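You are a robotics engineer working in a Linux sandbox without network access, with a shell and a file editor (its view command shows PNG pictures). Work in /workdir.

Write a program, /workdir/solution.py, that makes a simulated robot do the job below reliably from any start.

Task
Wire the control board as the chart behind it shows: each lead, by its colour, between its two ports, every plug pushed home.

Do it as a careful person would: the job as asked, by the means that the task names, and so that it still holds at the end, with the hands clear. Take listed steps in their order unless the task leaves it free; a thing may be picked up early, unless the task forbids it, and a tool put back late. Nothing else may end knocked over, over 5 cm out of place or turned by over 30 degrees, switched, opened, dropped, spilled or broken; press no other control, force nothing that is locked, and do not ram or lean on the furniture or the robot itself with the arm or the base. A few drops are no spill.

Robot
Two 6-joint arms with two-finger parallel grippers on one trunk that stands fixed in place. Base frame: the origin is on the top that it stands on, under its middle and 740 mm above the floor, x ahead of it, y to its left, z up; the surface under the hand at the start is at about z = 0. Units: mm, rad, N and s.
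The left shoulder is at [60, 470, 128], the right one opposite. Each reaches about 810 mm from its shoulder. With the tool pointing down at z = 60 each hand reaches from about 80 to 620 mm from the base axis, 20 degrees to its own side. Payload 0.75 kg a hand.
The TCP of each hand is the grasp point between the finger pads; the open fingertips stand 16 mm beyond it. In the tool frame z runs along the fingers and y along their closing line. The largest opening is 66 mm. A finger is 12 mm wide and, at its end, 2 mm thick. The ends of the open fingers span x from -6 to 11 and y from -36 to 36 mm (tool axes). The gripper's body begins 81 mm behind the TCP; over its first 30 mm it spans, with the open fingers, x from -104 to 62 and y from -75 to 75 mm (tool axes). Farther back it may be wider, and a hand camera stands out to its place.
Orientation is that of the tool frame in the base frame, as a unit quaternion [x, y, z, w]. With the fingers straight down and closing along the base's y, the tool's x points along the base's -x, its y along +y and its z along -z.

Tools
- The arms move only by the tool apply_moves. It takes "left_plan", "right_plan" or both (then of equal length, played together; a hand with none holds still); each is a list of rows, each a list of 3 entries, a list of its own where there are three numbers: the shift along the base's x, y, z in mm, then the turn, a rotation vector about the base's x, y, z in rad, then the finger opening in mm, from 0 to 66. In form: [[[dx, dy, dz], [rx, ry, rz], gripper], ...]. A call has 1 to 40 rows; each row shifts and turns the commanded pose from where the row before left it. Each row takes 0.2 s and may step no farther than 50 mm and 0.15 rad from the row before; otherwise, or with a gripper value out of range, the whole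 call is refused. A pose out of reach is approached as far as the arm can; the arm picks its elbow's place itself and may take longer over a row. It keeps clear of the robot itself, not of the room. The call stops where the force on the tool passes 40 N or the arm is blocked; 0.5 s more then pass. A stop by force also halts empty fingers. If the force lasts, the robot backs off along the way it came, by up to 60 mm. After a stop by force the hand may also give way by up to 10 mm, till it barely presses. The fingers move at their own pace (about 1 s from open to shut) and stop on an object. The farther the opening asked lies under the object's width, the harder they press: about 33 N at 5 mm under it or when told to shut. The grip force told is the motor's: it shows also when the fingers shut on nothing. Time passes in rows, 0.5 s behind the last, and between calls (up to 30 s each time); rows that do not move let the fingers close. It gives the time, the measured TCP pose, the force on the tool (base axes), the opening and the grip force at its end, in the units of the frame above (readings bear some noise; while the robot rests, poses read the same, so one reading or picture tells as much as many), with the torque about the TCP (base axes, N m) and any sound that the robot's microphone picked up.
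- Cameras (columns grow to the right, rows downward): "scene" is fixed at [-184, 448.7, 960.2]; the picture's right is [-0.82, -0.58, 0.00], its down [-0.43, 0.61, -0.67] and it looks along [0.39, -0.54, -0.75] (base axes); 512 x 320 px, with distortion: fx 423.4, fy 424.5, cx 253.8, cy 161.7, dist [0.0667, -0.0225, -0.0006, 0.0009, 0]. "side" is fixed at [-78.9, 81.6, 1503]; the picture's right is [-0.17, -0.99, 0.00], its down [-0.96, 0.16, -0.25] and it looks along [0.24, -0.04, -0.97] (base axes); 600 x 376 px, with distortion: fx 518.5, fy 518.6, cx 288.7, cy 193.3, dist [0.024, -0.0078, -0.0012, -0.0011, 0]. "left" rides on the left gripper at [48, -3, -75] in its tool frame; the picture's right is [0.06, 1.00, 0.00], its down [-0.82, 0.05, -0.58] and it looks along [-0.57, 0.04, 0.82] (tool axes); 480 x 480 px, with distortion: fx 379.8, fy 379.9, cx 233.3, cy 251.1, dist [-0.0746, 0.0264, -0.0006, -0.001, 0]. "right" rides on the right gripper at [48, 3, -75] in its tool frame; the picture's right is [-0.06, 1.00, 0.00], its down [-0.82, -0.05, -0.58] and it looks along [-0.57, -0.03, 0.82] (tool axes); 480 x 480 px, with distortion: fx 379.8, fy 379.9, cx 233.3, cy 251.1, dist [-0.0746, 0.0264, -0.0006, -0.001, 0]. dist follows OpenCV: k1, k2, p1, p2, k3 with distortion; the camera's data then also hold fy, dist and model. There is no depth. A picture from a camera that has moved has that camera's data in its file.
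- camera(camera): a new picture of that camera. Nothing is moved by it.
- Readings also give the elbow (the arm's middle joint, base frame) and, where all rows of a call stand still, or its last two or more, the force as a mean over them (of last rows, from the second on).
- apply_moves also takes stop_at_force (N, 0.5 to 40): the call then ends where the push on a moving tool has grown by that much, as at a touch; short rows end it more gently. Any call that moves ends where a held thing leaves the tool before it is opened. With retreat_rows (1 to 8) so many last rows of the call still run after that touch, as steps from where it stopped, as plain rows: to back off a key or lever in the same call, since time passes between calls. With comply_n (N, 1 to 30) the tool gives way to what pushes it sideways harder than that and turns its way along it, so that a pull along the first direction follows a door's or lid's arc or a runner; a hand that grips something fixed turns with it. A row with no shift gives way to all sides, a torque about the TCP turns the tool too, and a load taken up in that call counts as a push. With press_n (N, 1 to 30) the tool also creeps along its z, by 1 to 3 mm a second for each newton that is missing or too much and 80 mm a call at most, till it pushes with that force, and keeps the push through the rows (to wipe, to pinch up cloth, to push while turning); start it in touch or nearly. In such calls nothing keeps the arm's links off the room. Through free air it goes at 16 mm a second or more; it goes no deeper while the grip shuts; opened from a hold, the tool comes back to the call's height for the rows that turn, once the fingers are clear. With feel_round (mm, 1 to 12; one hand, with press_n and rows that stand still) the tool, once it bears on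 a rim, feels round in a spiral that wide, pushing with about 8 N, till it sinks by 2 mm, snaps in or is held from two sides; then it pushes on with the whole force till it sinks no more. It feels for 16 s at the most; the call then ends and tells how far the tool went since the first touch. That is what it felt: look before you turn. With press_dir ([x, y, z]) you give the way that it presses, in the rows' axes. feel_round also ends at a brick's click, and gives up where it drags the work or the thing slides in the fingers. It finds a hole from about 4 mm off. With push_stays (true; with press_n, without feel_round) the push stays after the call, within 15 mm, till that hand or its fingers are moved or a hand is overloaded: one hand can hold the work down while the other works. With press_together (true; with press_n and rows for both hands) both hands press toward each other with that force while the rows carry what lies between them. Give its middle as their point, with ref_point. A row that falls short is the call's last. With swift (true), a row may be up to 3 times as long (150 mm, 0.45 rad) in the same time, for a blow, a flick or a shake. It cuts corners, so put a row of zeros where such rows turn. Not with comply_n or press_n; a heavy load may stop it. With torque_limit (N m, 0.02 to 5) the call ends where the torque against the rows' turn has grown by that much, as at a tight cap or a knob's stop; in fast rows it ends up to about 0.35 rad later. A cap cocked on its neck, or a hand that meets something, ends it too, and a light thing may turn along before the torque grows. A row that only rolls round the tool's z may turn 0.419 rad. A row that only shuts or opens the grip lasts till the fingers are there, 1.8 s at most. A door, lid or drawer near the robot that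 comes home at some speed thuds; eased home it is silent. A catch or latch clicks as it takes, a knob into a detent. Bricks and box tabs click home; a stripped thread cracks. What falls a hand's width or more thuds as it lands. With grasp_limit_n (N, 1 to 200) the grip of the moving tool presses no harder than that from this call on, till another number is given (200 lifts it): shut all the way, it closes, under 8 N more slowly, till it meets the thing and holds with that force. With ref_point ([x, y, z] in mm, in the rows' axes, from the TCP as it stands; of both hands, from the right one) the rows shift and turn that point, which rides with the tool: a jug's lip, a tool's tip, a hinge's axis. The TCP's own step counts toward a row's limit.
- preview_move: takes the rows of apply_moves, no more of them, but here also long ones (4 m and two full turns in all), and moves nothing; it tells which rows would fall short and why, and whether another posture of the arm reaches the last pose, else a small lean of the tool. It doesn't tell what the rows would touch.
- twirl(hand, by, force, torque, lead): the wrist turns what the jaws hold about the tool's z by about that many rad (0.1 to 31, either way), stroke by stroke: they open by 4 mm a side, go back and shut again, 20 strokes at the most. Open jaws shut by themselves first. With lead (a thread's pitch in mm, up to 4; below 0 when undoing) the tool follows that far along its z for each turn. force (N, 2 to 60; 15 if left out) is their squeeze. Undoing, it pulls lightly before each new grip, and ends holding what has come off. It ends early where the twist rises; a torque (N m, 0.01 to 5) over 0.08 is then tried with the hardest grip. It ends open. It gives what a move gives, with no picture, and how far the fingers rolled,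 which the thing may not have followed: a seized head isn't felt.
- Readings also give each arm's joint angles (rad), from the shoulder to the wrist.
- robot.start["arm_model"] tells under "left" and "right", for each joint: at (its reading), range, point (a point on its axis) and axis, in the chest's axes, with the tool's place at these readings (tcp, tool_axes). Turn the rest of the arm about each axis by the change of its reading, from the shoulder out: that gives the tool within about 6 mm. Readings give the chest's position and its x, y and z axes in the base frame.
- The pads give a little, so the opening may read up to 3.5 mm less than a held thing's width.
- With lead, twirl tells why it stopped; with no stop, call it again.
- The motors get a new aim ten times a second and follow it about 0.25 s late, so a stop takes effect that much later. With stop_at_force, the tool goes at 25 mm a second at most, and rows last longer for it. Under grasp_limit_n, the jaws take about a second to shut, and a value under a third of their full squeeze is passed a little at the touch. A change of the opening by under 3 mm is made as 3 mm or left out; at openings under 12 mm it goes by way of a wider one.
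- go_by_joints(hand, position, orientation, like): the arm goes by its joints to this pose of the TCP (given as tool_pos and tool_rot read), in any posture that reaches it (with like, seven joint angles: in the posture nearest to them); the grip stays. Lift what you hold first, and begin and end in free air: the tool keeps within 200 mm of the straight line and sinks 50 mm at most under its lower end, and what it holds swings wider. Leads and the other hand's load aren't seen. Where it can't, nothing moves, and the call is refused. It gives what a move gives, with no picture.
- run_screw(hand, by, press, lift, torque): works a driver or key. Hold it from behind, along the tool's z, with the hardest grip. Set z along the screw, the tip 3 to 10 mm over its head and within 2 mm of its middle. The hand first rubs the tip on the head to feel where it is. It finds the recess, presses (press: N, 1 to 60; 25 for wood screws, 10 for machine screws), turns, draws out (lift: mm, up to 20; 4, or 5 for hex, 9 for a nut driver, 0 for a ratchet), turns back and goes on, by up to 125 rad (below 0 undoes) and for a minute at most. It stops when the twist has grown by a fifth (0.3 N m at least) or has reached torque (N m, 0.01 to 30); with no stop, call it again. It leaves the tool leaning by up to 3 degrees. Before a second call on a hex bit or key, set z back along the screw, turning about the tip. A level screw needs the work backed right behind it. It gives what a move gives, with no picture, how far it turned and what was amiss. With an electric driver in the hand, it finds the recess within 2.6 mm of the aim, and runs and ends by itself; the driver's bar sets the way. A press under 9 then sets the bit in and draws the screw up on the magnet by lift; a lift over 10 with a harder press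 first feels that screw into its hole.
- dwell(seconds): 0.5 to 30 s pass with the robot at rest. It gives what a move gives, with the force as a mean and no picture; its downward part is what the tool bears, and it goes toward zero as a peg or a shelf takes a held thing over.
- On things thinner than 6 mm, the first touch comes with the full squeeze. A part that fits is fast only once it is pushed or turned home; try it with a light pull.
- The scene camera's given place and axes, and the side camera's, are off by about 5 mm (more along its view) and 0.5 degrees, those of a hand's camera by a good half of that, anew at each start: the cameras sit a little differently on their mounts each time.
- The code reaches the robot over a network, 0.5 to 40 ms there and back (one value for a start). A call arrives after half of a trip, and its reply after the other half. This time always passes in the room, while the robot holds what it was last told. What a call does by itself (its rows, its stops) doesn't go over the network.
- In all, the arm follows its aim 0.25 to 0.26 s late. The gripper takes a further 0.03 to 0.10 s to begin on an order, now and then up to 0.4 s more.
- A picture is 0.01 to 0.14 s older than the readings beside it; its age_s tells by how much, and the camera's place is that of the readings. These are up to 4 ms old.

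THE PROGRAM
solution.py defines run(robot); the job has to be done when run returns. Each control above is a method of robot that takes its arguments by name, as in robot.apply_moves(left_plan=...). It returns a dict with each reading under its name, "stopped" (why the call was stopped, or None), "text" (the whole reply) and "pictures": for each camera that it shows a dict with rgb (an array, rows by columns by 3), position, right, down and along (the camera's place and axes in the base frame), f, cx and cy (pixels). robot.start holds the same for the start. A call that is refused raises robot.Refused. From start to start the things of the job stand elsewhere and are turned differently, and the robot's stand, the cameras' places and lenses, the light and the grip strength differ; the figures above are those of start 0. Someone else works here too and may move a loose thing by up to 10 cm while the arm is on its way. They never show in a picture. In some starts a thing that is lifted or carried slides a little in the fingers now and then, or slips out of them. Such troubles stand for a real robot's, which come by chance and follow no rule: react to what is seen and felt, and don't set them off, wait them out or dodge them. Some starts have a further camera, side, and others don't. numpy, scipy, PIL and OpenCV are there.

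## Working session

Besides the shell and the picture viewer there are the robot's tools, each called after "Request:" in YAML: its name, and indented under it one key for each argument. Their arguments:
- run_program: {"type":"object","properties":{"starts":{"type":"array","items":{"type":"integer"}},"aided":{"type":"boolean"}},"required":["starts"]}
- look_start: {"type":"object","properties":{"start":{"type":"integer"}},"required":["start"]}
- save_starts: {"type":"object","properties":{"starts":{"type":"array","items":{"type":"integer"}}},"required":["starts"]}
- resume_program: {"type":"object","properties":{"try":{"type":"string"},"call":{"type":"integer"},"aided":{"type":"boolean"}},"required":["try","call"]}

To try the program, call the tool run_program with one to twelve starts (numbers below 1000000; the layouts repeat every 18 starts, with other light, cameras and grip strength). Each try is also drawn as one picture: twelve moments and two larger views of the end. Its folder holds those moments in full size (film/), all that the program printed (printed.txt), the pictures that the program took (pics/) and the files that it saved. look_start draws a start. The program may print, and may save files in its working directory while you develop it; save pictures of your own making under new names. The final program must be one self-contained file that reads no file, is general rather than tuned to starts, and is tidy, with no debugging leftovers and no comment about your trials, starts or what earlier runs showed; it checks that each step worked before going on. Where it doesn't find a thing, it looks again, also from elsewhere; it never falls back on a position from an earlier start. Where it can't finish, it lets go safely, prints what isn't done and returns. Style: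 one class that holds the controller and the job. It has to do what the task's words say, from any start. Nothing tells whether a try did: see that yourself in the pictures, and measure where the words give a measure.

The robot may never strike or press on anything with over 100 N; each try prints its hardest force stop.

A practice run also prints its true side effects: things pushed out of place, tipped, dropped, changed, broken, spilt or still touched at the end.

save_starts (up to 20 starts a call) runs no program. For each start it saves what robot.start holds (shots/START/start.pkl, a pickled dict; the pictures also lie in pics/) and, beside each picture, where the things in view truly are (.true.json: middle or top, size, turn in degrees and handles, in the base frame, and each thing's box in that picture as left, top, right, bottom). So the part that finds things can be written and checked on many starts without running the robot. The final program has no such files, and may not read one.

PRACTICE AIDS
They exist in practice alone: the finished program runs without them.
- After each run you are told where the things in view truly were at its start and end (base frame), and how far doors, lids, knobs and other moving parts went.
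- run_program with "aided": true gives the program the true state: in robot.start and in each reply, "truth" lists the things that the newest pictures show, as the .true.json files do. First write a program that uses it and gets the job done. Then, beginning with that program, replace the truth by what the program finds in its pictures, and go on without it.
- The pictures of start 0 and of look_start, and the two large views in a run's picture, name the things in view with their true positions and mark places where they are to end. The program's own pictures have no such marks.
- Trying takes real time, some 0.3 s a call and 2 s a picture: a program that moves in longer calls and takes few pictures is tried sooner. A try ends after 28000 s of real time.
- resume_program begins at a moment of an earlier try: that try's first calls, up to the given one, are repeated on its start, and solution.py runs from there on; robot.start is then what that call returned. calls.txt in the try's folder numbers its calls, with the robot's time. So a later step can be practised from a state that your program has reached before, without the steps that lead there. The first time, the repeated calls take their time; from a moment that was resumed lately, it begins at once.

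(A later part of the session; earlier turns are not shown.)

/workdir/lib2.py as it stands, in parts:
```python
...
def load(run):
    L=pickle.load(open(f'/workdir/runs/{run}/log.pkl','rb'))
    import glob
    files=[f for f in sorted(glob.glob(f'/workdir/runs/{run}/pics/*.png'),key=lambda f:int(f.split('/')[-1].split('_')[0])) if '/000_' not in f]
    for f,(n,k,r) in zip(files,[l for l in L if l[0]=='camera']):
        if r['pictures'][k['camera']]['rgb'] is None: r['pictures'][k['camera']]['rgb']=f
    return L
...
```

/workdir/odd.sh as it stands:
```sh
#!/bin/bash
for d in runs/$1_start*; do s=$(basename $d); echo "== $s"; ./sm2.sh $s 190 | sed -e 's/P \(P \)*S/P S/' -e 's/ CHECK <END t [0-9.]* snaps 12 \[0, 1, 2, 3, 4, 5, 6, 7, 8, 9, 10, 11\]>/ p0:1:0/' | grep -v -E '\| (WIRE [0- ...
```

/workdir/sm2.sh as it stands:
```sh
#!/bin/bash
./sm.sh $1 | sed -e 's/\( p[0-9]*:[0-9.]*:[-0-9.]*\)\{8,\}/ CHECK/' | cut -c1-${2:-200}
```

```bash
cd /workdir && cat src/x_dev.py; head -5 runs/037_start3609/calls.txt; ls runs/037_start3609/pics | head -5; sed -n 1,222p src/c_ctrl.py
```

```text
import pickle as _pickle, time as _time
np.set_printoptions(suppress=True, linewidth=220, precision=1)
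_out = open('out.txt', 'w', buffering=1)
class Tap:
    """development only: records every call"""
    def __init__(self, robot):
        self._r = robot; self.start = robot.start; self.Refused = robot.Refused; self.log = [('start', {}, self.slim(robot.start, True))]; self.truth = robot.start.get('truth'); Tap.me = self
    def slim(self, r, keep=False):
        r = dict(r); r['pictures'] = {c: dict(p, rgb=cv2.imencode('.png', p['rgb'])[1] if keep else None) for c, p in r.get('pictures', {}).items()}; return r
    def __getattr__(self, name):
        def call(**kw):
            r = getattr(self._r, name)(**kw); self.log.append((name, kw, self.slim(r)))
            if r.get('truth'): self.truth = r['truth']
            if r.get('t', 0) > 2600: raise TimeoutError('too long')
            t = [l for l in r['text'].split('\n') if not l.startswith(('left_', 'right_', 'chest', 't:', 'left joints allow', 'right joints allow', 'stops so far', 'hardest', 'taken', 'picture'))]
            t = ' '.join(t)
            for a, b in (('the commanded pose is now the measured one', ''), ('(the readings are from after the stop)', ''), ('tool went since the first touch', 'went'), ('it sank and bears again, or is held from two sides', 'sank'), ('hand out of reach, approached as far as the arm can', 'OOR'), ('the force on the tool passed its limit', 'FORCE'), ('stopped in row', 'row')): t = t.replace(a, b)
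            if t and name != 'camera': say('      !!', t[:160])
            return r
        return call
    def save(self): _pickle.dump(self.log, open('log.pkl', 'wb'))
def say(*a): print(f'[{len(Tap.me.log)-1}]', *a, file=_out)
def degs(z): return np.r_[z[:3], np.degrees(z[3:])]
def note(**kw): Tap.me.log[-1][2].setdefault('note', {}).update(kw)
def tplug(name, near):
    c = [t for t in Tap.me.truth or [] if t['name'] == name + ' plug']
    if not c: return np.eye(4), 0
    t = min(c, key=lambda t: np.hypot(*(np.array(t['centre'][:2]) - near[:2])))
    return flat(*t['centre'], (t['yaw'] + 90) * DEG) @ pose(shift=(t['size'][2] / 2 - SHAPES[LEADS[name][0]]['nose'][0], 0, 0)), t['tilt']
_snap = Wiring.snap
def _snap2(self, h):
    v = _snap(self, h); note(eye=v['eye'], mount=self.mount[h], board=self.board(), state=self.state.copy(), aim=self.aim[h].copy()); return v
Wiring.snap = _snap2
MAPS = []
def dump(w):
    MAPS.append(dict(i=len(Tap.me.log) - 1, tone=cv2.imencode('.png', np.uint8(np.int8(np.clip(w.tone * 40, -127, 127)).astype(int) + 128))[1], seen=cv2.imencode('.png', np.uint8(np.isfinite(w.slant)))[1], state=w.state.copy(), plugged=dict(w.plugged), tried={k: list(v) for k, v in w.tried.items()}))
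def run(robot):
    import gzip, traceback
    tap = Tap(robot)
    try:
        w = Wiring(tap); w.run(); say('END t', w.reply['t'], 'snaps', w.snaps, sorted(w.plugged))
        w.forget(); w.survey(w.strip(130, 280)); dump(w)
        for h in HANDS: w.park(h)
    except Exception as e:
        say('CRASH', repr(e), ' '.join(f'{f.name}:{f.lineno}' for f in traceback.extract_tb(e.__traceback__))); print('crash', repr(e)[:100])
    tap.save()
    with gzip.open('maps.pkl.gz', 'wb', 1) as f: _pickle.dump(MAPS, f)
1 2.8 s apply_moves
2 5.9 s apply_moves
3 8.9 s apply_moves
4 8.9 s camera
5 11.3 s apply_moves
000_left.json
000_left.png
000_right.json
000_right.png
000_scene.json


# ---------------------------------------------------------------------------- controller and job

class Wiring:
    """Drives the arms, keeps the calibration and the map of the bench, and does the job."""

    SLOT = {"left": slice(4, 16), "right": slice(16, 28)}

    def __init__(self, robot):
        self.robot = robot
        self.reply = robot.start
        chest = pose(np.array(self.reply["chest axes"], float).T, self.reply["chest position"])
        self.arm, self.q, self.aim, self.slack, self.mount, self.grip = {}, {}, {}, {}, {}, {}
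        for hand in HANDS:
            model = self.reply["arm_model"][hand]
            real = np.linalg.norm(model["axis"], axis=1) > 0.5
            axes = np.array(model["axis"], float)[real] @ chest[:3, :3].T
            u, _, v = np.linalg.svd(np.array(model["tool_axes"], float).T)
            self.arm[hand] = {"axis": axes / np.linalg.norm(axes, axis=1)[:, None], "real": real,
                              "point": apply(chest, np.array(model["point"])[real]),
                              "at": np.array(model["at"])[real], "range": np.array(model["range"])[real],
                              "tool": chest @ pose(u @ v, model["tcp"])}
            self.q[hand] = self.joints(hand)
            self.aim[hand] = self.q[hand].copy()
            self.slack[hand] = np.zeros(6)
            self.grip[hand] = OPEN
            self.mount[hand] = inverse(self.read_pose(hand)) @ camera_pose(self.reply["pictures"][hand])
        self.given_mount = dict(self.mount)
        self.resting = {hand: flat(*(self.arm[hand]["point"][0][:2] * [1, 0.85] + [270, 0]), 240, 0) @ downward()
                        for hand in HANDS}
        self.busy = HANDS[0]
        # The board's place, height and yaw; for each arm its joints' errors and its hand's offset.
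        self.state = np.zeros(28)
        arm_doubt = np.r_[np.array([0.8, 0.8, 0.8, 2, 2, 3.5]) * DEG, 4, 4, 4, 0.4 * DEG, 0.4 * DEG, 0.4 * DEG]
        self.doubt = np.diag(np.r_[40, 40, 0.4, 8 * DEG, arm_doubt, arm_doubt] ** 2)
        self.drift = {hand: np.eye(4) for hand in HANDS}
        self.located = False
        self.tone = np.zeros((len(MAP_X), len(MAP_Y), 3), np.float32)
        self.slant = np.full(self.tone.shape[:2], np.inf)
        self.bench = np.zeros(self.tone.shape[:2], bool)
        self.stale = self.bench.copy()
        # Each lead's ports by the chart, the colour that is in a port, and the ports that were pushed home.
        self.chart, self.plugged, self.latched = {}, {}, set()
        # For each lead: its cells of the map, its loose plugs, and the steps that were tried on it.
        self.likes, self.loose, self.tried = {}, {}, {colour: [] for colour in LEADS}
        # How often a plug was heard to snap home, and whether one was heard to pop out and is still to be found.
        self.snaps, self.popped = 0, False

    # ------------------------------------------------------------------------ where the hands are

    def read_pose(self, hand):
        return pose(Rotation.from_quat(self.reply[hand + "_tool_rot"]).as_matrix(), self.reply[hand + "_tool_pos"])

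    def joints(self, hand):
        return np.array(self.reply[hand + "_joint angles"], float)[self.arm[hand]["real"]]

    def board(self, state=None):
        return flat(*(self.state if state is None else state)[:4])

    def modelled(self, hand, q, state=None):
        """The pose of the fingers at joint readings q, by the calibration."""
        errors = (self.state if state is None else state)[self.SLOT[hand]]
        return forward(self.arm[hand], q + errors[:6])[0] @ nudge(errors[6:])

    def hand_pose(self, hand):
        return self.modelled(hand, self.q[hand]) @ self.drift[hand]

    def joints_for(self, hand, target, near):
        """The joint readings at which the fingers are at target, or None."""
        errors = self.state[self.SLOT[hand]]
        q = solve(self.arm[hand], target @ inverse(nudge(errors[6:]) @ self.drift[hand]), near + errors[:6])
        return None if q is None else q - errors[:6]

    # ------------------------------------------------------------------------ moving

    def send(self, hand, aims):
        """Plays commanded joint angles, one row each or more where the step is long."""
        arm, steps, self.busy = self.arm[hand], [self.aim[hand]], hand
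        for aim in aims:
            jump = gap(forward(arm, steps[-1])[0], forward(arm, aim)[0])
            count = int(max(np.linalg.norm(jump[:3]) / 45, np.linalg.norm(jump[3:]) / 0.135))
            steps += list(np.linspace(steps[-1], aim, count + 2)[1:])
        for first in range(0, len(steps) - 1, 40):
            poses = [forward(arm, aim)[0] for aim in steps[first:first + 41]]
            rows = [[step[:3].tolist(), step[3:].tolist(), float(self.grip[hand])]
                    for step in map(gap, poses, poses[1:])]
            self.aim[hand] = steps[first + len(rows)]
            try:
                self.reply = self.robot.apply_moves(**{hand + "_plan": rows})
            except self.robot.Refused:
                self.aim[hand] = steps[first]
                say('REFUSED')  #D
                return False
            self.q = {each: self.joints(each) for each in HANDS}
            self.snaps += "snap" in str(self.reply.get("heard"))
            self.popped |= "pop" in str(self.reply.get("heard"))
            if self.reply["stopped"] or "out of reach" in self.reply["text"]:
                self.aim[hand], self.slack[hand] = self.q[hand].copy(), np.zeros(6)
                return False
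        return True

    def stiction(self, hand, q):
        reach = np.linalg.norm(forward(self.arm[hand], q)[0][:2, 3] - self.arm[hand]["point"][0][:2])
        return STICTION + STICTION_BY_REACH * reach / 1000

    def follow(self, hand, path, rest=0):
        """Leads the joints through the readings in path, aiming ahead by what friction takes."""
        start = previous = self.q[hand]
        aim, slack, aims = self.aim[hand], self.slack[hand], []
        for q in path:
            step, band = q - previous, self.stiction(hand, q)
            leaning = np.where(np.abs(step) > 0.03 * DEG, np.sign(step) * band, np.clip(slack, -band, band))
            aim, slack, previous = aim + step + leaning - slack, leaning, q
            aims.append(aim)
        if not self.send(hand, aims + aims[-1:] * rest):
            return False
        moved = (self.q[hand] - start) * np.sign(slack) > 0.15 * DEG
        self.slack[hand] = np.where(moved, slack, np.clip(slack + previous - self.q[hand], -band, band))
        return True

    def strain(self, hand, q):
        """Above 0 where a posture comes too near the trunk, the shoulder, a wall beside the bench or a joint's end."""
        arm, side = self.arm[hand], 1 if hand == "left" else -1
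        links = chain(arm, q)
        elbow, tool = apply(links[2], arm["point"][2]), links[-1] @ arm["tool"]
        room = max(side * arm["point"][0][1] + 20, side * self.state[1] + BOARD_END + SIDE_ROOM if self.located else 0)
        out = tool[:2, 3] - arm["point"][0][:2]
        camera_outside = (1 + tool[:2, 0] @ out / np.linalg.norm(out)) / 2
        nearest = np.interp(tool[2, 3], *SHOULDER_ROOM) - 45 * camera_outside ** 2
        return max((max(side * elbow[1], side * tool[1, 3]) - room) / 300, (nearest - np.linalg.norm(out)) / 300,
                   q[0] - 1.29, -0.9 - q[0], 0.55 - q[2], q[2] - 2.95, 0.45 - q[4], q[4] - 2.12, abs(q[5]) - 2.95)

    def route(self, hand, targets, start, q, pace=28.0, leeway=0.02):
        """Joint readings along straight lines from start through the targets, or None."""
        path, allowed = [], max(self.strain(hand, q) + 0.02, leeway)
        for target in targets:
            miss = gap(start, target)
            count = max(1, int(np.ceil(max(np.linalg.norm(miss[:3]) / pace, np.linalg.norm(miss[3:]) / 0.1))))
            for share in np.arange(1, count + 1) / count:
                between = pose(pose(miss[3:] * share)[:3, :3] @ start[:3, :3], start[:3, 3] + miss[:3] * share)
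                q = self.joints_for(hand, between, q)
                if q is None or self.strain(hand, q) > allowed:
                    return None
                path.append(q)
            start = target
        return path

    def go(self, hand, *targets, pace=28.0, rest=0, leeway=0.11):
        path = self.route(hand, targets, self.hand_pose(hand), self.q[hand], pace, leeway)
        say('   no route') if path is None else 0  #D
        return path is not None and self.follow(hand, path, rest)

    def rise(self, hand, height):
        """Lifts the hand straight up to a height, unless it is there."""
        start = self.hand_pose(hand)
        return start[2, 3] > height - 5 or self.go(hand, raised(start, height - start[2, 3]), leeway=0.4)

    def set_grip(self, hand, opening):
        self.grip[hand] = opening
        self.send(hand, [self.aim[hand]])
        return self.reply[hand + "_gripper_width"]

    def holds(self, hand):
        return self.grip[hand] == 0 and self.reply[hand + "_gripper_width"] > 1.5

    # ------------------------------------------------------------------------ looking

    def snap(self, hand):
        view = dict(self.robot.camera(camera=hand)["pictures"][hand], hand=hand)
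        smooth = cv2.GaussianBlur(view["rgb"].astype(np.float32), (0, 0), 0.7)
        view.update(root=np.sqrt(smooth), log=np.log(smooth + 12), tone=np.log(smooth + 4), q=self.q[hand].copy(),
                    opening=self.reply[hand + "_gripper_width"], eye=self.hand_pose(hand) @ self.mount[hand],
                    hidden=[3 * port for port in self.plugged])
        view["free"] = free_of_fingers(view, self.mount[hand], view["opening"])
        pixels, shown, slant = overhead(view, MAP_X[::5], MAP_Y[::5], 0.0)
        shown &= self.bench[::5, ::5]
        wood = sample(view["tone"], pixels)[shown][np.argsort(slant[shown])[:600]]
        view["tone"] -= np.median(wood, 0) if len(wood) > 50 else np.log(np.float32(WOOD))
        return view

    def register(self, view, coarse=False, least=4):
        """Finds the board in a picture, and by it the hand's true pose; the calibration learns from that."""
        hand, q = view["hand"], view["q"]
        # The board's pose in the hand's frame, about a pivot at the fingers, and its doubt.
        expected = inverse(self.modelled(hand, q)) @ self.board()
        pivot = inverse(expected) @ pose(expected[:3, :3], (0, 0, 20))

        def seen_from(state):
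            return inverse(self.modelled(hand, q, state)) @ self.board(state) @ pivot

        base = seen_from(self.state)
        slope = np.zeros((6, len(self.state)))
        for k in np.r_[0:4, self.SLOT[hand]]:
            slope[:, k] = offset(inverse(base) @ seen_from(self.state + 1e-4 * np.eye(len(self.state))[k])) / 1e-4
        prior = slope @ self.doubt @ slope.T + spread(0.6, 0.8, 0.5, 0.25, 0.2, 0.25)
        T = inverse(self.mount[hand]) @ base

        def measure(T, each):
            T = T @ inverse(pivot)
            rows = find_edges(view, T, BOARD_EDGES, each, 1.5 + each / 3) if each >= 2 else find_marks(view, T, each)
            if len(rows):
                rows[:, :3] = apply(inverse(pivot), rows[:, :3])
            return rows

        z = np.zeros(6)
        if coarse:
            score, found = match_board(view, T @ inverse(pivot), 30)
            if score < 0.45:
                return 0
            z = fit(view, T, prior, measure, (14, 9, 6, 4), offset(inverse(T) @ found @ pivot))[0]
        z, left, residual = fit(view, T, prior, measure, (0.8, 0.4, 0.3), z)
        good = int(np.sum(np.abs(residual) < 2.5))
        if good < least or good < 0.7 * len(residual):
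            return 0
        gain = self.doubt @ slope.T @ np.linalg.inv(prior)
        self.state = self.state + gain @ z
        self.doubt = self.doubt - gain @ (prior - left) @ gain.T
        true = self.board() @ pivot @ inverse(base @ nudge(z))
        self.drift[hand] = inverse(self.modelled(hand, q)) @ true
        view["eye"] = true @ self.mount[hand]
        return good
```

```bash
cd /workdir && sed -i 's/> 2600: raise/> 2100: raise/' src/x_dev.py && ./build.sh
```

```text
(no output)
```

Request:
run_program:
  starts: [3609,5409,5427,5445,5463,5481,5499,5517,5535,5553]
  aided: true

```text
start 3609: the program ran to its end; ended at 1065 s after 672 calls; force stops 0; side effects: none; picture: runs/038_start3609/film.png
truly, at the start (base frame, mm): red lead middle [250.0, 166.0, 3.0]; red plug middle [239.0, 296.0, 6.0], turned 5.0 degrees; red plug middle [261.0, 36.0, 6.0], turned -175.0 degrees; blue lead middle [153.0, 130.0, 3.0]; blue plug middle [161.0, 262.0, 7.0], turned -3.0 degrees; blue plug middle [145.0, -2.0, 7.0], turned 177.0 degrees; white lead middle [335.0, 182.0, 3.0]; white plug middle [334.0, 312.0, 6.0], turned 1.0 degrees; white plug middle [337.0, 51.0, 6.0], turned -179.0 degrees; orange lead middle [294.0, -190.0, 3.0]; orange plug middle [305.0, -61.0, 6.0], turned -2.0 degrees; orange plug middle [286.0, -319.0, 6.0], turned -179.0 degrees; yellow lead middle [185.0, -165.0, 3.0]; yellow plug middle [185.0, -32.0, 7.0], turned 0.0 degrees; yellow plug middle [185.0, -297.0, 7.0], turned -180.0 degrees; green lead middle [297.0, -217.0, 5.0]
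truly, at the end (base frame, mm): red lead middle [284.0, 250.0, 16.0]; red plug middle [356.0, 292.0, 24.0], turned -90.0 degrees; red plug middle [355.0, 232.0, 24.0], turned -88.0 degrees; blue lead middle [288.0, 124.0, 18.0]; blue plug middle [357.0, 191.0, 24.0], turned -90.0 degrees; blue plug middle [357.0, 73.0, 24.0], turned -89.0 degrees; white lead middle [286.0, 73.0, 15.0]; white plug middle [355.0, 132.0, 24.0], turned -90.0 degrees; white plug middle [355.0, 31.0, 24.0], turned -89.0 degrees; orange lead middle [288.0, -71.0, 13.0]; orange plug middle [356.0, -11.0, 24.0], turned -91.0 degrees; orange plug middle [356.0, -112.0, 24.0], turned -89.0 degrees; yellow lead middle [288.0, -119.0, 19.0]; yellow plug middle [357.0, -53.0, 24.0], turned -90.0 degrees; yellow plug middle [357.0, -171.0, 24.0], turned -90.0 degrees; green lead middle [287.0, -236.0, 21.0]
All leads are wired.

start 5409: the program ran to its end; ended at 1038 s after 674 calls; force stops 0; side effects: none; picture: runs/038_start5409/film.png
truly, at the start (base frame, mm): red lead middle [250.0, 166.0, 3.0]; red plug middle [239.0, 296.0, 6.0], turned 5.0 degrees; red plug middle [261.0, 36.0, 6.0], turned -175.0 degrees; blue lead middle [153.0, 130.0, 3.0]; blue plug middle [161.0, 262.0, 7.0], turned -3.0 degrees; blue plug middle [145.0, -2.0, 7.0], turned 177.0 degrees; white lead middle [335.0, 182.0, 3.0]; white plug middle [334.0, 312.0, 6.0], turned 1.0 degrees; white plug middle [337.0, 51.0, 6.0], turned -179.0 degrees; orange lead middle [294.0, -190.0, 3.0]; orange plug middle [305.0, -61.0, 6.0], turned -2.0 degrees; orange plug middle [286.0, -319.0, 6.0], turned -179.0 degrees; yellow lead middle [185.0, -165.0, 3.0]; yellow plug middle [185.0, -32.0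, 7.0], turned 0.0 degrees; yellow plug middle [185.0, -297.0, 7.0], turned -180.0 degrees; green lead middle [297.0, -217.0, 5.0]
truly, at the end (base frame, mm): red lead middle [284.0, 250.0, 15.0]; red plug middle [356.0, 292.0, 24.0], turned -89.0 degrees; red plug middle [356.0, 233.0, 24.0], turned -89.0 degrees; blue lead middle [288.0, 124.0, 18.0]; blue plug middle [357.0, 191.0, 24.0], turned -90.0 degrees; blue plug middle [357.0, 73.0, 24.0], turned -89.0 degrees; white lead middle [286.0, 74.0, 16.0]; white plug middle [355.0, 132.0, 24.0], turned -90.0 degrees; white plug middle [355.0, 31.0, 24.0], turned -90.0 degrees; orange lead middle [289.0, -71.0, 12.0]; orange plug middle [356.0, -10.0, 24.0], turned -91.0 degrees; orange plug middle [356.0, -112.0, 24.0], turned -90.0 degrees; yellow lead middle [288.0, -119.0, 17.0]; yellow plug middle [357.0, -53.0, 24.0], turned -91.0 degrees; yellow plug middle [358.0, -171.0, 24.0], turned -90.0 degrees; green lead middle [295.0, -238.0, 19.0]
All leads are wired.

start 5427: the program ran to its end; ended at 1115 s after 721 calls; force stops 0; side effects: none; picture: runs/038_start5427/film.png
truly, at the start (base frame, mm): red lead middle [250.0, 166.0, 3.0]; red plug middle [239.0, 296.0, 6.0], turned 5.0 degrees; red plug middle [261.0, 36.0, 6.0], turned -175.0 degrees; blue lead middle [153.0, 130.0, 3.0]; blue plug middle [161.0, 262.0, 7.0], turned -3.0 degrees; blue plug middle [145.0, -2.0, 7.0], turned 177.0 degrees; white lead middle [335.0, 182.0, 3.0]; white plug middle [334.0, 312.0, 6.0], turned 1.0 degrees; white plug middle [337.0, 51.0, 6.0], turned -179.0 degrees; orange lead middle [293.0, -190.0, 3.0]; orange plug middle [305.0, -61.0, 6.0], turned -2.0 degrees; orange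 plug middle [286.0, -319.0, 6.0], turned -179.0 degrees; yellow lead middle [185.0, -165.0, 3.0]; yellow plug middle [185.0, -33.0, 7.0], turned 0.0 degrees; yellow plug middle [185.0, -297.0, 7.0], turned 180.0 degrees; green lead middle [296.0, -217.0, 5.0]
truly, at the end (base frame, mm): red lead middle [284.0, 250.0, 15.0]; red plug middle [356.0, 292.0, 24.0], turned -89.0 degrees; red plug middle [356.0, 232.0, 24.0], turned -88.0 degrees; blue lead middle [288.0, 125.0, 18.0]; blue plug middle [357.0, 191.0, 24.0], turned -90.0 degrees; blue plug middle [357.0, 73.0, 24.0], turned -90.0 degrees; white lead middle [286.0, 74.0, 15.0]; white plug middle [355.0, 132.0, 24.0], turned -90.0 degrees; white plug middle [355.0, 31.0, 24.0], turned -89.0 degrees; orange lead middle [289.0, -72.0, 13.0]; orange plug middle [355.0, -11.0, 23.0], turned -90.0 degrees; orange plug middle [356.0, -112.0, 25.0], turned -90.0 degrees; yellow lead middle [288.0, -120.0, 18.0]; yellow plug middle [357.0, -53.0, 24.0], turned -89.0 degrees; yellow plug middle [358.0, -171.0, 24.0], turned -90.0 degrees; green lead middle [291.0, -241.0, 20.0]
All leads are wired.

start 5445: the program ran to its end; ended at 1134 s after 764 calls; force stops 0; side effects: none; picture: runs/038_start5445/film.png
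truly, at the start (base frame, mm): red lead middle [250.0, 166.0, 3.0]; red plug middle [239.0, 296.0, 6.0], turned 5.0 degrees; red plug middle [261.0, 36.0, 6.0], turned -175.0 degrees; blue lead middle [153.0, 130.0, 3.0]; blue plug middle [161.0, 262.0, 7.0], turned -3.0 degrees; blue plug middle [145.0, -2.0, 7.0], turned 177.0 degrees; white lead middle [335.0, 182.0, 3.0]; white plug middle [334.0, 312.0, 6.0], turned 1.0 degrees; white plug middle [337.0, 51.0, 6.0], turned -179.0 degrees; orange lead middle [293.0, -190.0, 3.0]; orange plug middle [305.0, -61.0, 6.0], turned -2.0 degrees; orange plug middle [286.0, -319.0, 6.0], turned -179.0 degrees; yellow lead middle [185.0, -165.0, 3.0]; yellow plug middle [185.0, -33.0, 7.0], turned 0.0 degrees; yellow plug middle [185.0, -297.0, 7.0], turned 180.0 degrees; green lead middle [296.0, -217.0, 5.0]
truly, at the end (base frame, mm): red lead middle [284.0, 250.0, 15.0]; red plug middle [356.0, 292.0, 24.0], turned -90.0 degrees; red plug middle [356.0, 233.0, 23.0], turned -88.0 degrees; blue lead middle [288.0, 125.0, 17.0]; blue plug middle [357.0, 191.0, 24.0], turned -90.0 degrees; blue plug middle [357.0, 73.0, 23.0], turned -90.0 degrees; white lead middle [286.0, 77.0, 14.0]; white plug middle [356.0, 132.0, 24.0], turned -90.0 degrees; white plug middle [355.0, 31.0, 24.0], turned -90.0 degrees; orange lead middle [289.0, -72.0, 12.0]; orange plug middle [356.0, -11.0, 24.0], turned -90.0 degrees; orange plug middle [355.0, -111.0, 23.0], turned -92.0 degrees; yellow lead middle [288.0, -119.0, 16.0]; yellow plug middle [357.0, -53.0, 24.0], turned -90.0 degrees; yellow plug middle [357.0, -171.0, 24.0], turned -91.0 degrees; green lead middle [301.0, -236.0, 18.0]
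All leads are wired.

start 5463: the program ran to its end; ended at 1050 s after 677 calls; force stops 0; side effects: none; picture: runs/038_start5463/film.png
truly, at the start (base frame, mm): red lead middle [250.0, 166.0, 3.0]; red plug middle [239.0, 296.0, 6.0], turned 5.0 degrees; red plug middle [261.0, 36.0, 6.0], turned -175.0 degrees; blue lead middle [153.0, 130.0, 3.0]; blue plug middle [161.0, 262.0, 7.0], turned -3.0 degrees; blue plug middle [145.0, -2.0, 7.0], turned 177.0 degrees; white lead middle [335.0, 182.0, 3.0]; white plug middle [334.0, 312.0, 6.0], turned 1.0 degrees; white plug middle [337.0, 51.0, 6.0], turned -179.0 degrees; orange lead middle [293.0, -190.0, 3.0]; orange plug middle [305.0, -61.0, 6.0], turned -2.0 degrees; orange plug middle [286.0, -319.0, 6.0], turned -179.0 degrees; yellow lead middle [185.0, -165.0, 3.0]; yellow plug middle [185.0, -33.0, 7.0], turned 0.0 degrees; yellow plug middle [185.0, -297.0, 7.0], turned 180.0 degrees; green lead middle [296.0, -217.0, 5.0]
truly, at the end (base frame, mm): red lead middle [284.0, 250.0, 15.0]; red plug middle [356.0, 292.0, 23.0], turned -89.0 degrees; red plug middle [356.0, 233.0, 24.0], turned -89.0 degrees; blue lead middle [288.0, 124.0, 18.0]; blue plug middle [357.0, 191.0, 24.0], turned -90.0 degrees; blue plug middle [357.0, 73.0, 24.0], turned -89.0 degrees; white lead middle [286.0, 77.0, 15.0]; white plug middle [355.0, 132.0, 24.0], turned -90.0 degrees; white plug middle [355.0, 31.0, 24.0], turned -90.0 degrees; orange lead middle [288.0, -72.0, 11.0]; orange plug middle [355.0, -11.0, 23.0], turned -90.0 degrees; orange plug middle [356.0, -112.0, 23.0], turned -89.0 degrees; yellow lead middle [288.0, -119.0, 18.0]; yellow plug middle [357.0, -53.0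, 24.0], turned -90.0 degrees; yellow plug middle [357.0, -171.0, 24.0], turned -90.0 degrees; green lead middle [285.0, -253.0, 17.0]
All leads are wired.

start 5481: the program ran to its end; ended at 1093 s after 725 calls; force stops 0; side effects: none; picture: runs/038_start5481/film.png
truly, at the start (base frame, mm): red lead middle [250.0, 166.0, 3.0]; red plug middle [239.0, 296.0, 6.0], turned 5.0 degrees; red plug middle [261.0, 36.0, 6.0], turned -175.0 degrees; blue lead middle [153.0, 130.0, 3.0]; blue plug middle [161.0, 262.0, 7.0], turned -3.0 degrees; blue plug middle [145.0, -2.0, 7.0], turned 177.0 degrees; white lead middle [335.0, 182.0, 3.0]; white plug middle [334.0, 312.0, 6.0], turned 1.0 degrees; white plug middle [337.0, 51.0, 6.0], turned -179.0 degrees; orange lead middle [294.0, -190.0, 3.0]; orange plug middle [305.0, -61.0, 6.0], turned -2.0 degrees; orange plug middle [286.0, -319.0, 6.0], turned -179.0 degrees; yellow lead middle [185.0, -165.0, 3.0]; yellow plug middle [185.0, -32.0, 7.0], turned 0.0 degrees; yellow plug middle [185.0, -297.0, 7.0], turned -180.0 degrees; green lead middle [297.0, -217.0, 5.0]
truly, at the end (base frame, mm): red lead middle [284.0, 250.0, 16.0]; red plug middle [356.0, 292.0, 24.0], turned -89.0 degrees; red plug middle [356.0, 233.0, 24.0], turned -89.0 degrees; blue lead middle [288.0, 124.0, 18.0]; blue plug middle [357.0, 191.0, 24.0], turned -90.0 degrees; blue plug middle [357.0, 73.0, 24.0], turned -89.0 degrees; white lead middle [286.0, 74.0, 16.0]; white plug middle [355.0, 132.0, 24.0], turned -90.0 degrees; white plug middle [355.0, 31.0, 24.0], turned -90.0 degrees; orange lead middle [288.0, -70.0, 12.0]; orange plug middle [355.0, -11.0, 23.0], turned -91.0 degrees; orange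 plug middle [356.0, -111.0, 23.0], turned -92.0 degrees; yellow lead middle [288.0, -119.0, 17.0]; yellow plug middle [357.0, -53.0, 24.0], turned -90.0 degrees; yellow plug middle [358.0, -171.0, 24.0], turned -90.0 degrees; green lead middle [287.0, -236.0, 19.0]
All leads are wired.

start 5499: the program ran to its end; ended at 992 s after 665 calls; force stops 0; side effects: none; picture: runs/038_start5499/film.png
truly, at the start (base frame, mm): red lead middle [250.0, 166.0, 3.0]; red plug middle [239.0, 296.0, 6.0], turned 5.0 degrees; red plug middle [261.0, 36.0, 6.0], turned -175.0 degrees; blue lead middle [153.0, 130.0, 3.0]; blue plug middle [161.0, 262.0, 7.0], turned -3.0 degrees; blue plug middle [145.0, -2.0, 7.0], turned 177.0 degrees; white lead middle [335.0, 182.0, 3.0]; white plug middle [334.0, 312.0, 6.0], turned 1.0 degrees; white plug middle [337.0, 51.0, 6.0], turned -179.0 degrees; orange lead middle [293.0, -190.0, 3.0]; orange plug middle [305.0, -61.0, 6.0], turned -2.0 degrees; orange plug middle [286.0, -319.0, 6.0], turned -179.0 degrees; yellow lead middle [185.0, -165.0, 3.0]; yellow plug middle [185.0, -33.0, 7.0], turned 0.0 degrees; yellow plug middle [185.0, -297.0, 7.0], turned 180.0 degrees; green lead middle [296.0, -217.0, 5.0]
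truly, at the end (base frame, mm): red lead middle [284.0, 250.0, 16.0]; red plug middle [356.0, 292.0, 24.0], turned -90.0 degrees; red plug middle [356.0, 232.0, 24.0], turned -88.0 degrees; blue lead middle [288.0, 125.0, 18.0]; blue plug middle [357.0, 191.0, 24.0], turned -90.0 degrees; blue plug middle [357.0, 73.0, 24.0], turned -90.0 degrees; white lead middle [286.0, 75.0, 15.0]; white plug middle [355.0, 132.0, 24.0], turned -90.0 degrees; white plug middle [355.0, 31.0, 24.0], turned -90.0 degrees; orange lead middle [286.0, -67.0, 15.0]; orange plug middle [356.0, -11.0, 24.0], turned -91.0 degrees; orange plug middle [356.0, -112.0, 24.0], turned -91.0 degrees; yellow lead middle [287.0, -118.0, 21.0]; yellow plug middle [357.0, -53.0, 24.0], turned -90.0 degrees; yellow plug middle [357.0, -171.0, 24.0], turned -90.0 degrees; green lead middle [282.0, -249.0, 17.0]
All leads are wired.

start 5517: the program ran to its end; ended at 1019 s after 637 calls; force stops 0; side effects: none; picture: runs/038_start5517/film.png
truly, at the start (base frame, mm): red lead middle [250.0, 166.0, 3.0]; red plug middle [239.0, 296.0, 6.0], turned 5.0 degrees; red plug middle [261.0, 36.0, 6.0], turned -175.0 degrees; blue lead middle [153.0, 130.0, 3.0]; blue plug middle [161.0, 262.0, 7.0], turned -3.0 degrees; blue plug middle [145.0, -2.0, 7.0], turned 177.0 degrees; white lead middle [335.0, 182.0, 3.0]; white plug middle [334.0, 312.0, 6.0], turned 1.0 degrees; white plug middle [337.0, 51.0, 6.0], turned -179.0 degrees; orange lead middle [294.0, -190.0, 3.0]; orange plug middle [305.0, -61.0, 6.0], turned -2.0 degrees; orange plug middle [286.0, -319.0, 6.0], turned -179.0 degrees; yellow lead middle [185.0, -165.0, 3.0]; yellow plug middle [185.0, -32.0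, 7.0], turned 0.0 degrees; yellow plug middle [185.0, -297.0, 7.0], turned -180.0 degrees; green lead middle [297.0, -217.0, 5.0]
truly, at the end (base frame, mm): red lead middle [284.0, 251.0, 16.0]; red plug middle [356.0, 292.0, 24.0], turned -90.0 degrees; red plug middle [356.0, 233.0, 24.0], turned -89.0 degrees; blue lead middle [288.0, 124.0, 18.0]; blue plug middle [357.0, 191.0, 24.0], turned -89.0 degrees; blue plug middle [357.0, 73.0, 24.0], turned -89.0 degrees; white lead middle [286.0, 77.0, 15.0]; white plug middle [355.0, 132.0, 24.0], turned -90.0 degrees; white plug middle [355.0, 31.0, 24.0], turned -90.0 degrees; orange lead middle [287.0, -70.0, 14.0]; orange plug middle [356.0, -11.0, 24.0], turned -91.0 degrees; orange plug middle [356.0, -112.0, 24.0], turned -91.0 degrees; yellow lead middle [288.0, -119.0, 17.0]; yellow plug middle [357.0, -53.0, 24.0], turned -90.0 degrees; yellow plug middle [358.0, -171.0, 24.0], turned -90.0 degrees; green lead middle [283.0, -248.0, 15.0]
All leads are wired.

start 5535: the program ran to its end; ended at 1050 s after 705 calls; force stops 0; side effects: none; picture: runs/038_start5535/film.png
truly, at the start (base frame, mm): red lead middle [250.0, 166.0, 3.0]; red plug middle [239.0, 296.0, 6.0], turned 5.0 degrees; red plug middle [261.0, 36.0, 6.0], turned -175.0 degrees; blue lead middle [153.0, 130.0, 3.0]; blue plug middle [161.0, 262.0, 7.0], turned -3.0 degrees; blue plug middle [145.0, -2.0, 7.0], turned 177.0 degrees; white lead middle [335.0, 182.0, 3.0]; white plug middle [334.0, 312.0, 6.0], turned 1.0 degrees; white plug middle [337.0, 51.0, 6.0], turned -179.0 degrees; orange lead middle [293.0, -190.0, 3.0]; orange plug middle [305.0, -61.0, 6.0], turned -2.0 degrees; orange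 plug middle [286.0, -319.0, 6.0], turned -179.0 degrees; yellow lead middle [185.0, -165.0, 3.0]; yellow plug middle [185.0, -33.0, 7.0], turned 0.0 degrees; yellow plug middle [185.0, -297.0, 7.0], turned 180.0 degrees; green lead middle [296.0, -217.0, 5.0]
truly, at the end (base frame, mm): red lead middle [284.0, 250.0, 17.0]; red plug middle [356.0, 292.0, 24.0], turned -90.0 degrees; red plug middle [356.0, 233.0, 24.0], turned -89.0 degrees; blue lead middle [288.0, 125.0, 18.0]; blue plug middle [357.0, 191.0, 24.0], turned -90.0 degrees; blue plug middle [358.0, 73.0, 24.0], turned -90.0 degrees; white lead middle [286.0, 77.0, 15.0]; white plug middle [356.0, 132.0, 24.0], turned -90.0 degrees; white plug middle [356.0, 31.0, 24.0], turned -90.0 degrees; orange lead middle [286.0, -68.0, 15.0]; orange plug middle [356.0, -11.0, 24.0], turned -91.0 degrees; orange plug middle [356.0, -112.0, 24.0], turned -90.0 degrees; yellow lead middle [288.0, -119.0, 18.0]; yellow plug middle [357.0, -53.0, 24.0], turned -90.0 degrees; yellow plug middle [357.0, -171.0, 24.0], turned -90.0 degrees; green lead middle [285.0, -232.0, 20.0]
All leads are wired.

start 5553: the program ran to its end; ended at 1053 s after 673 calls; force stops 0; side effects: none; picture: runs/038_start5553/film.png
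truly, at the start (base frame, mm): red lead middle [250.0, 166.0, 3.0]; red plug middle [239.0, 296.0, 6.0], turned 5.0 degrees; red plug middle [261.0, 36.0, 6.0], turned -175.0 degrees; blue lead middle [153.0, 130.0, 3.0]; blue plug middle [161.0, 262.0, 7.0], turned -3.0 degrees; blue plug middle [145.0, -2.0, 7.0], turned 177.0 degrees; white lead middle [335.0, 182.0, 3.0]; white plug middle [334.0, 312.0, 6.0], turned 1.0 degrees; white plug middle [337.0, 51.0, 6.0], turned -179.0 degrees; orange lead middle [294.0, -190.0, 3.0]; orange plug middle [305.0, -61.0, 6.0], turned -2.0 degrees; orange plug middle [286.0, -319.0, 6.0], turned -179.0 degrees; yellow lead middle [185.0, -165.0, 3.0]; yellow plug middle [185.0, -32.0, 7.0], turned 0.0 degrees; yellow plug middle [185.0, -297.0, 7.0], turned -180.0 degrees; green lead middle [297.0, -217.0, 5.0]
truly, at the end (base frame, mm): red lead middle [284.0, 250.0, 16.0]; red plug middle [356.0, 292.0, 24.0], turned -90.0 degrees; red plug middle [356.0, 233.0, 24.0], turned -88.0 degrees; blue lead middle [288.0, 125.0, 18.0]; blue plug middle [357.0, 191.0, 24.0], turned -90.0 degrees; blue plug middle [357.0, 73.0, 24.0], turned -90.0 degrees; white lead middle [286.0, 74.0, 16.0]; white plug middle [355.0, 132.0, 24.0], turned -90.0 degrees; white plug middle [355.0, 31.0, 24.0], turned -90.0 degrees; orange lead middle [287.0, -69.0, 13.0]; orange plug middle [356.0, -11.0, 24.0], turned -90.0 degrees; orange plug middle [355.0, -111.0, 23.0], turned -92.0 degrees; yellow lead middle [288.0, -119.0, 17.0]; yellow plug middle [357.0, -53.0, 24.0], turned -89.0 degrees; yellow plug middle [357.0, -171.0, 24.0], turned -91.0 degrees; green lead middle [287.0, -237.0, 21.0]
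All leads are wired.
```

```bash
cd /workdir && ./odd.sh 038 | cut -c1-190 | head -120; ls runs/037_start3609/pics | grep png | sed -n '1,5p;398,403p'; cat runs/037_start3609/pics/$(ls runs/037_start3609/pics | grep json | tail -1) | head -c 600
```

```text
== 038_start3609
[272] green -102 -117 60 t 501 | WIRE 45 right 10 0 g11.8 <tipped 55 -80.0 0.0 60.0>
[357] orange -172 -218 -114 t 643 | WIRE 71 right 8 12 g11.5 P p8:0.43:-0.3 p8:0.63:-1.8 S p8:0.48:1.1
== 038_start5409
[284] green -135 -95 84 t 520 | WIRE 51 right 10 0 g11.8 <tipped 55 -40.0 0.0 30.0>
== 038_start5427
[266] green -115 -101 73 t 503 | WIRE 48 right 10 0 g12.1 <tipped 55 -80.0 0.0 30.0>
[417] orange -135 -218 -84 t 702 | WIRE 51 right 8 0 g11.7 P p8:0.48:-0.6 S p8:0.46:1.4
== 038_start5445
[256] green -174 -103 96 t 480 | WIRE 54 right 10 0 g18.9 <tipped 55 0.0 0.0 0.0>
[659] blue -221 18 -126 t 1004 | WIRE 67 left 4 0 g14.7 P P p4:1.0:-4.5 S p0:1:0
== 038_start5463
[277] green -109 -103 73 t 511 | WIRE 48 right 10 0 g11.9 <tipped 55 -80.0 0.0 30.0>
[361] orange -162 -226 -108 t 633 | WIRE 69 right 8 12 g11.3 P p8:0.72:-3.6 S p8:0.51:0.9
== 038_start5481
[270] green -98 -113 60 t 501 | WIRE 45 right 10 0 g18.8 <tipped 55 -80.0 0.0 60.0>
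[288] green -182 -118 102 t 536 | WIRE 55 right 10 0 g14.8 P P P P p10:0.91:-2.4 S p10:0.89:0.2
== 038_start5499
[383] red -132 298 90 -133 4 -96 t 633 | WIRE 43 left 0 0 g11.2 P p0:1.0:-5.1 p0:0.96:-4.7 S p0:1.0:1.
== 038_start5517
[269] green -107 -105 72 t 503 | WIRE 48 right 10 0 g11.8 <tipped 55 -80.0 0.0 30.0>
== 038_start5535
[140] white -12 -47 -36 t 274 | WIRE 72 left 5 24 g14.8 P p5:0.97:-3.1 S p5:0.94:0.3
== 038_start5553
[262] green -99 -111 60 t 487 | WIRE 45 right 10 0 g19.1 <tipped 55 -80.0 0.0 60.0>
000_left.png
000_right.png
000_scene.png
000_side.png
005_right.png
981_left.png
984_left.png
987_left.png
990_left.png
993_left.png
997_right.png
{"position": [291.0, -10.3, 135.7], "right": [0.07, 0.9973, -0.0249], "down": [0.6392, -0.0256, 0.7686], "along": [0.7659, -0.0697, -0.6393], "f": 379.8, "cx": 233.3, "cy": 251.1, "fy": 379.9, "dist": [-0.0746, 0.0264, -0.0006, -0.001, 0], "model": "radial", "age_s": 0.039}
```

```bash
cd /workdir && cat > sheet.py <<'E'
import sys, glob, os, json, cv2, numpy as np
run, a, b, step = sys.argv[1], int(sys.argv[2]), int(sys.argv[3]), int(sys.argv[4])
cam = sys.argv[5] if len(sys.argv) > 5 else 'right'
fs = sorted(glob.glob(f'runs/{run}/pics/*_{cam}.png'), key=lambda f: int(os.path.basename(f).split('_')[0]))
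fs = [f for f in fs if a <= int(os.path.basename(f).split('_')[0]) <= b][::step]
t = {int(l.split()[0]): l.split()[1] for l in open(f'runs/{run}/calls.txt') if l[0].isdigit()}
ims = []
S = 200
for f in fs[:56]:
    n = int(os.path.basename(f).split('_')[0])
    im = cv2.resize(cv2.imread(f), (S, S), interpolation=cv2.INTER_AREA)
    p = json.load(open(f[:-3] + 'json'))['position']
    cv2.putText(im, f'{n} {t.get(n,"")}', (2, 12), 0, 0.42, (0, 255, 255), 1)
    cv2.putText(im, ' '.join(str(int(v)) for v in p), (2, S - 4), 0, 0.42, (0, 255, 255), 1)
    ims.append(im)
while len(ims) % 8: ims.append(ims[0] * 0)
cv2.imwrite('sheet.png', np.vstack([np.hstack(ims[i:i + 8]) for i in range(0, len(ims), 8)]))
print(len(fs))
E
python sheet.py 037_start3609 190 520 1
```

```text
64
```

View /workdir/sheet.png

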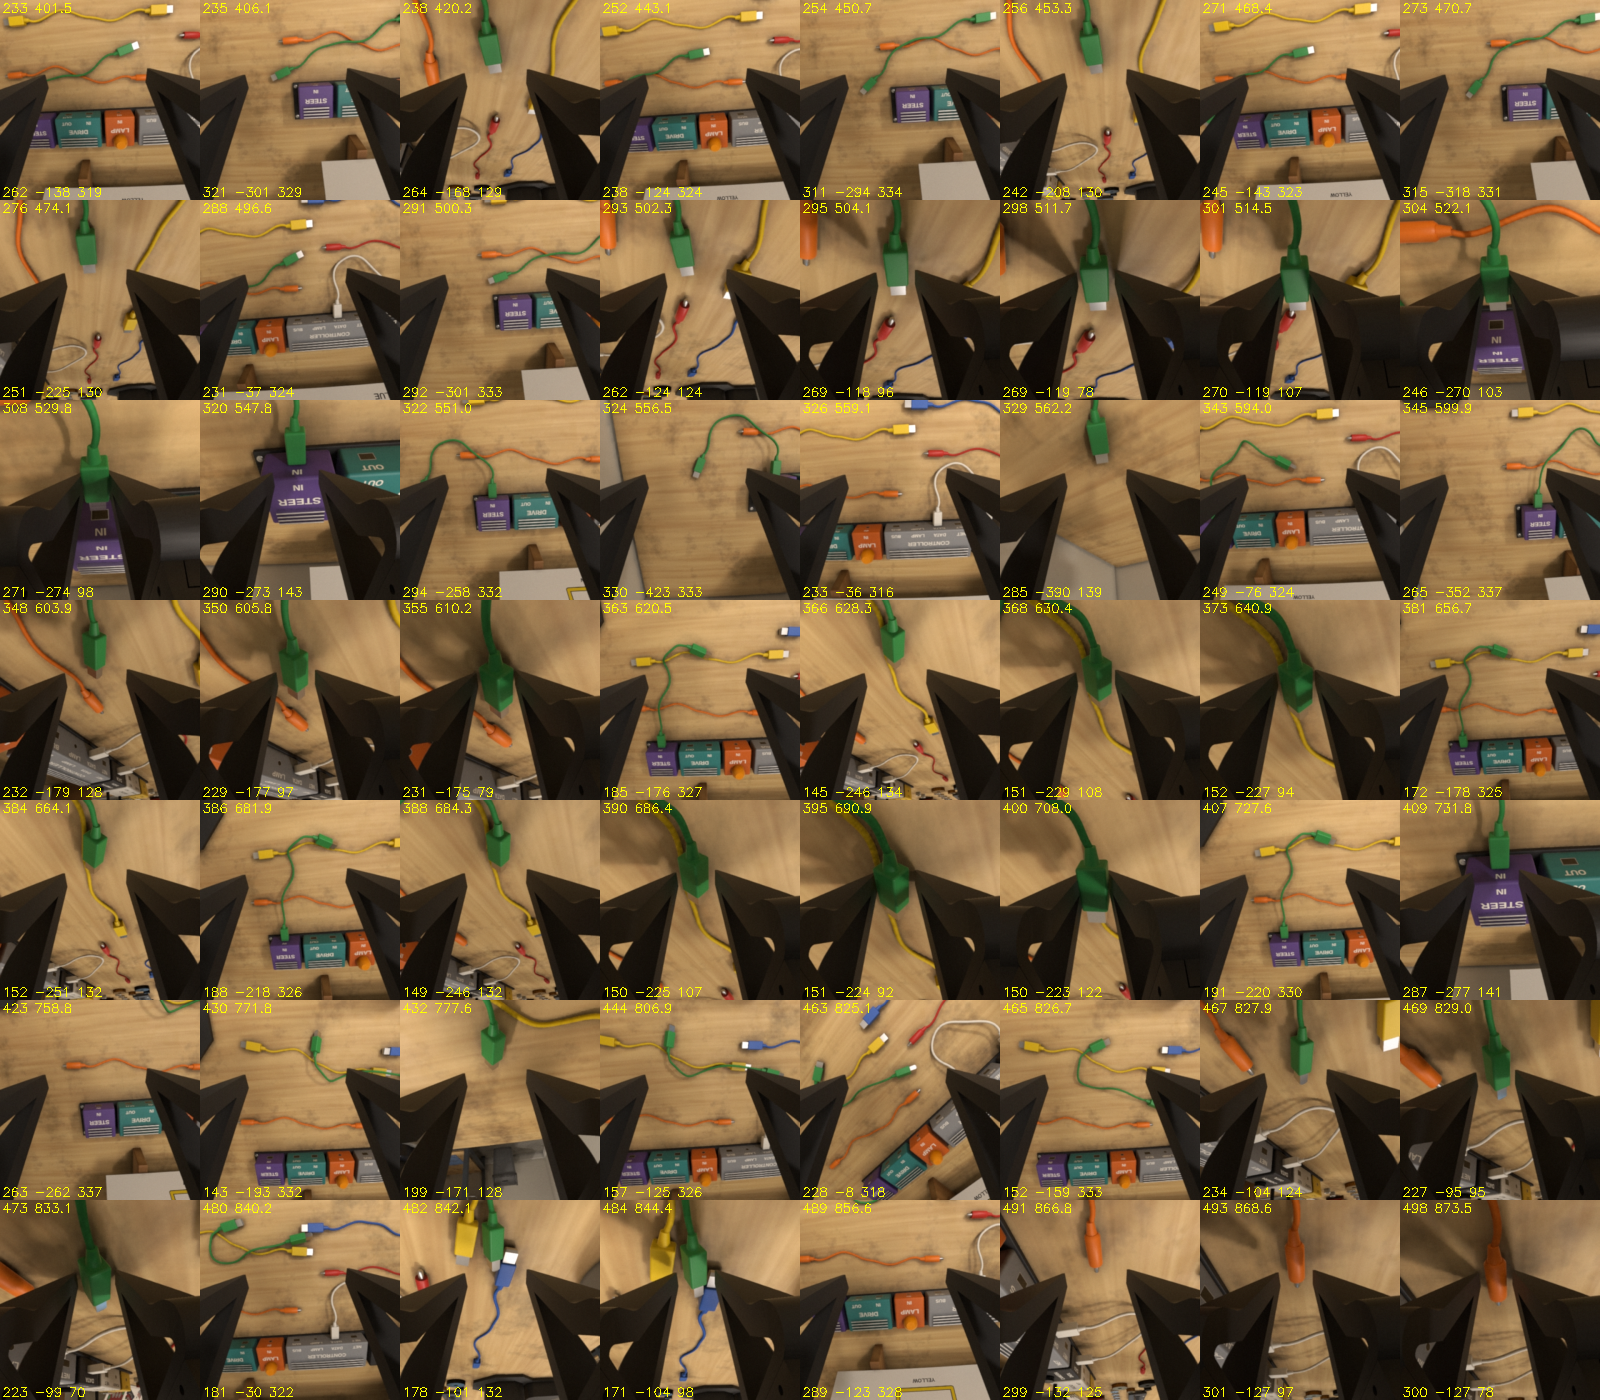

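```bash
cd /workdir && python sheet.py 037_start3609 880 1583 3
```

```text
52
```

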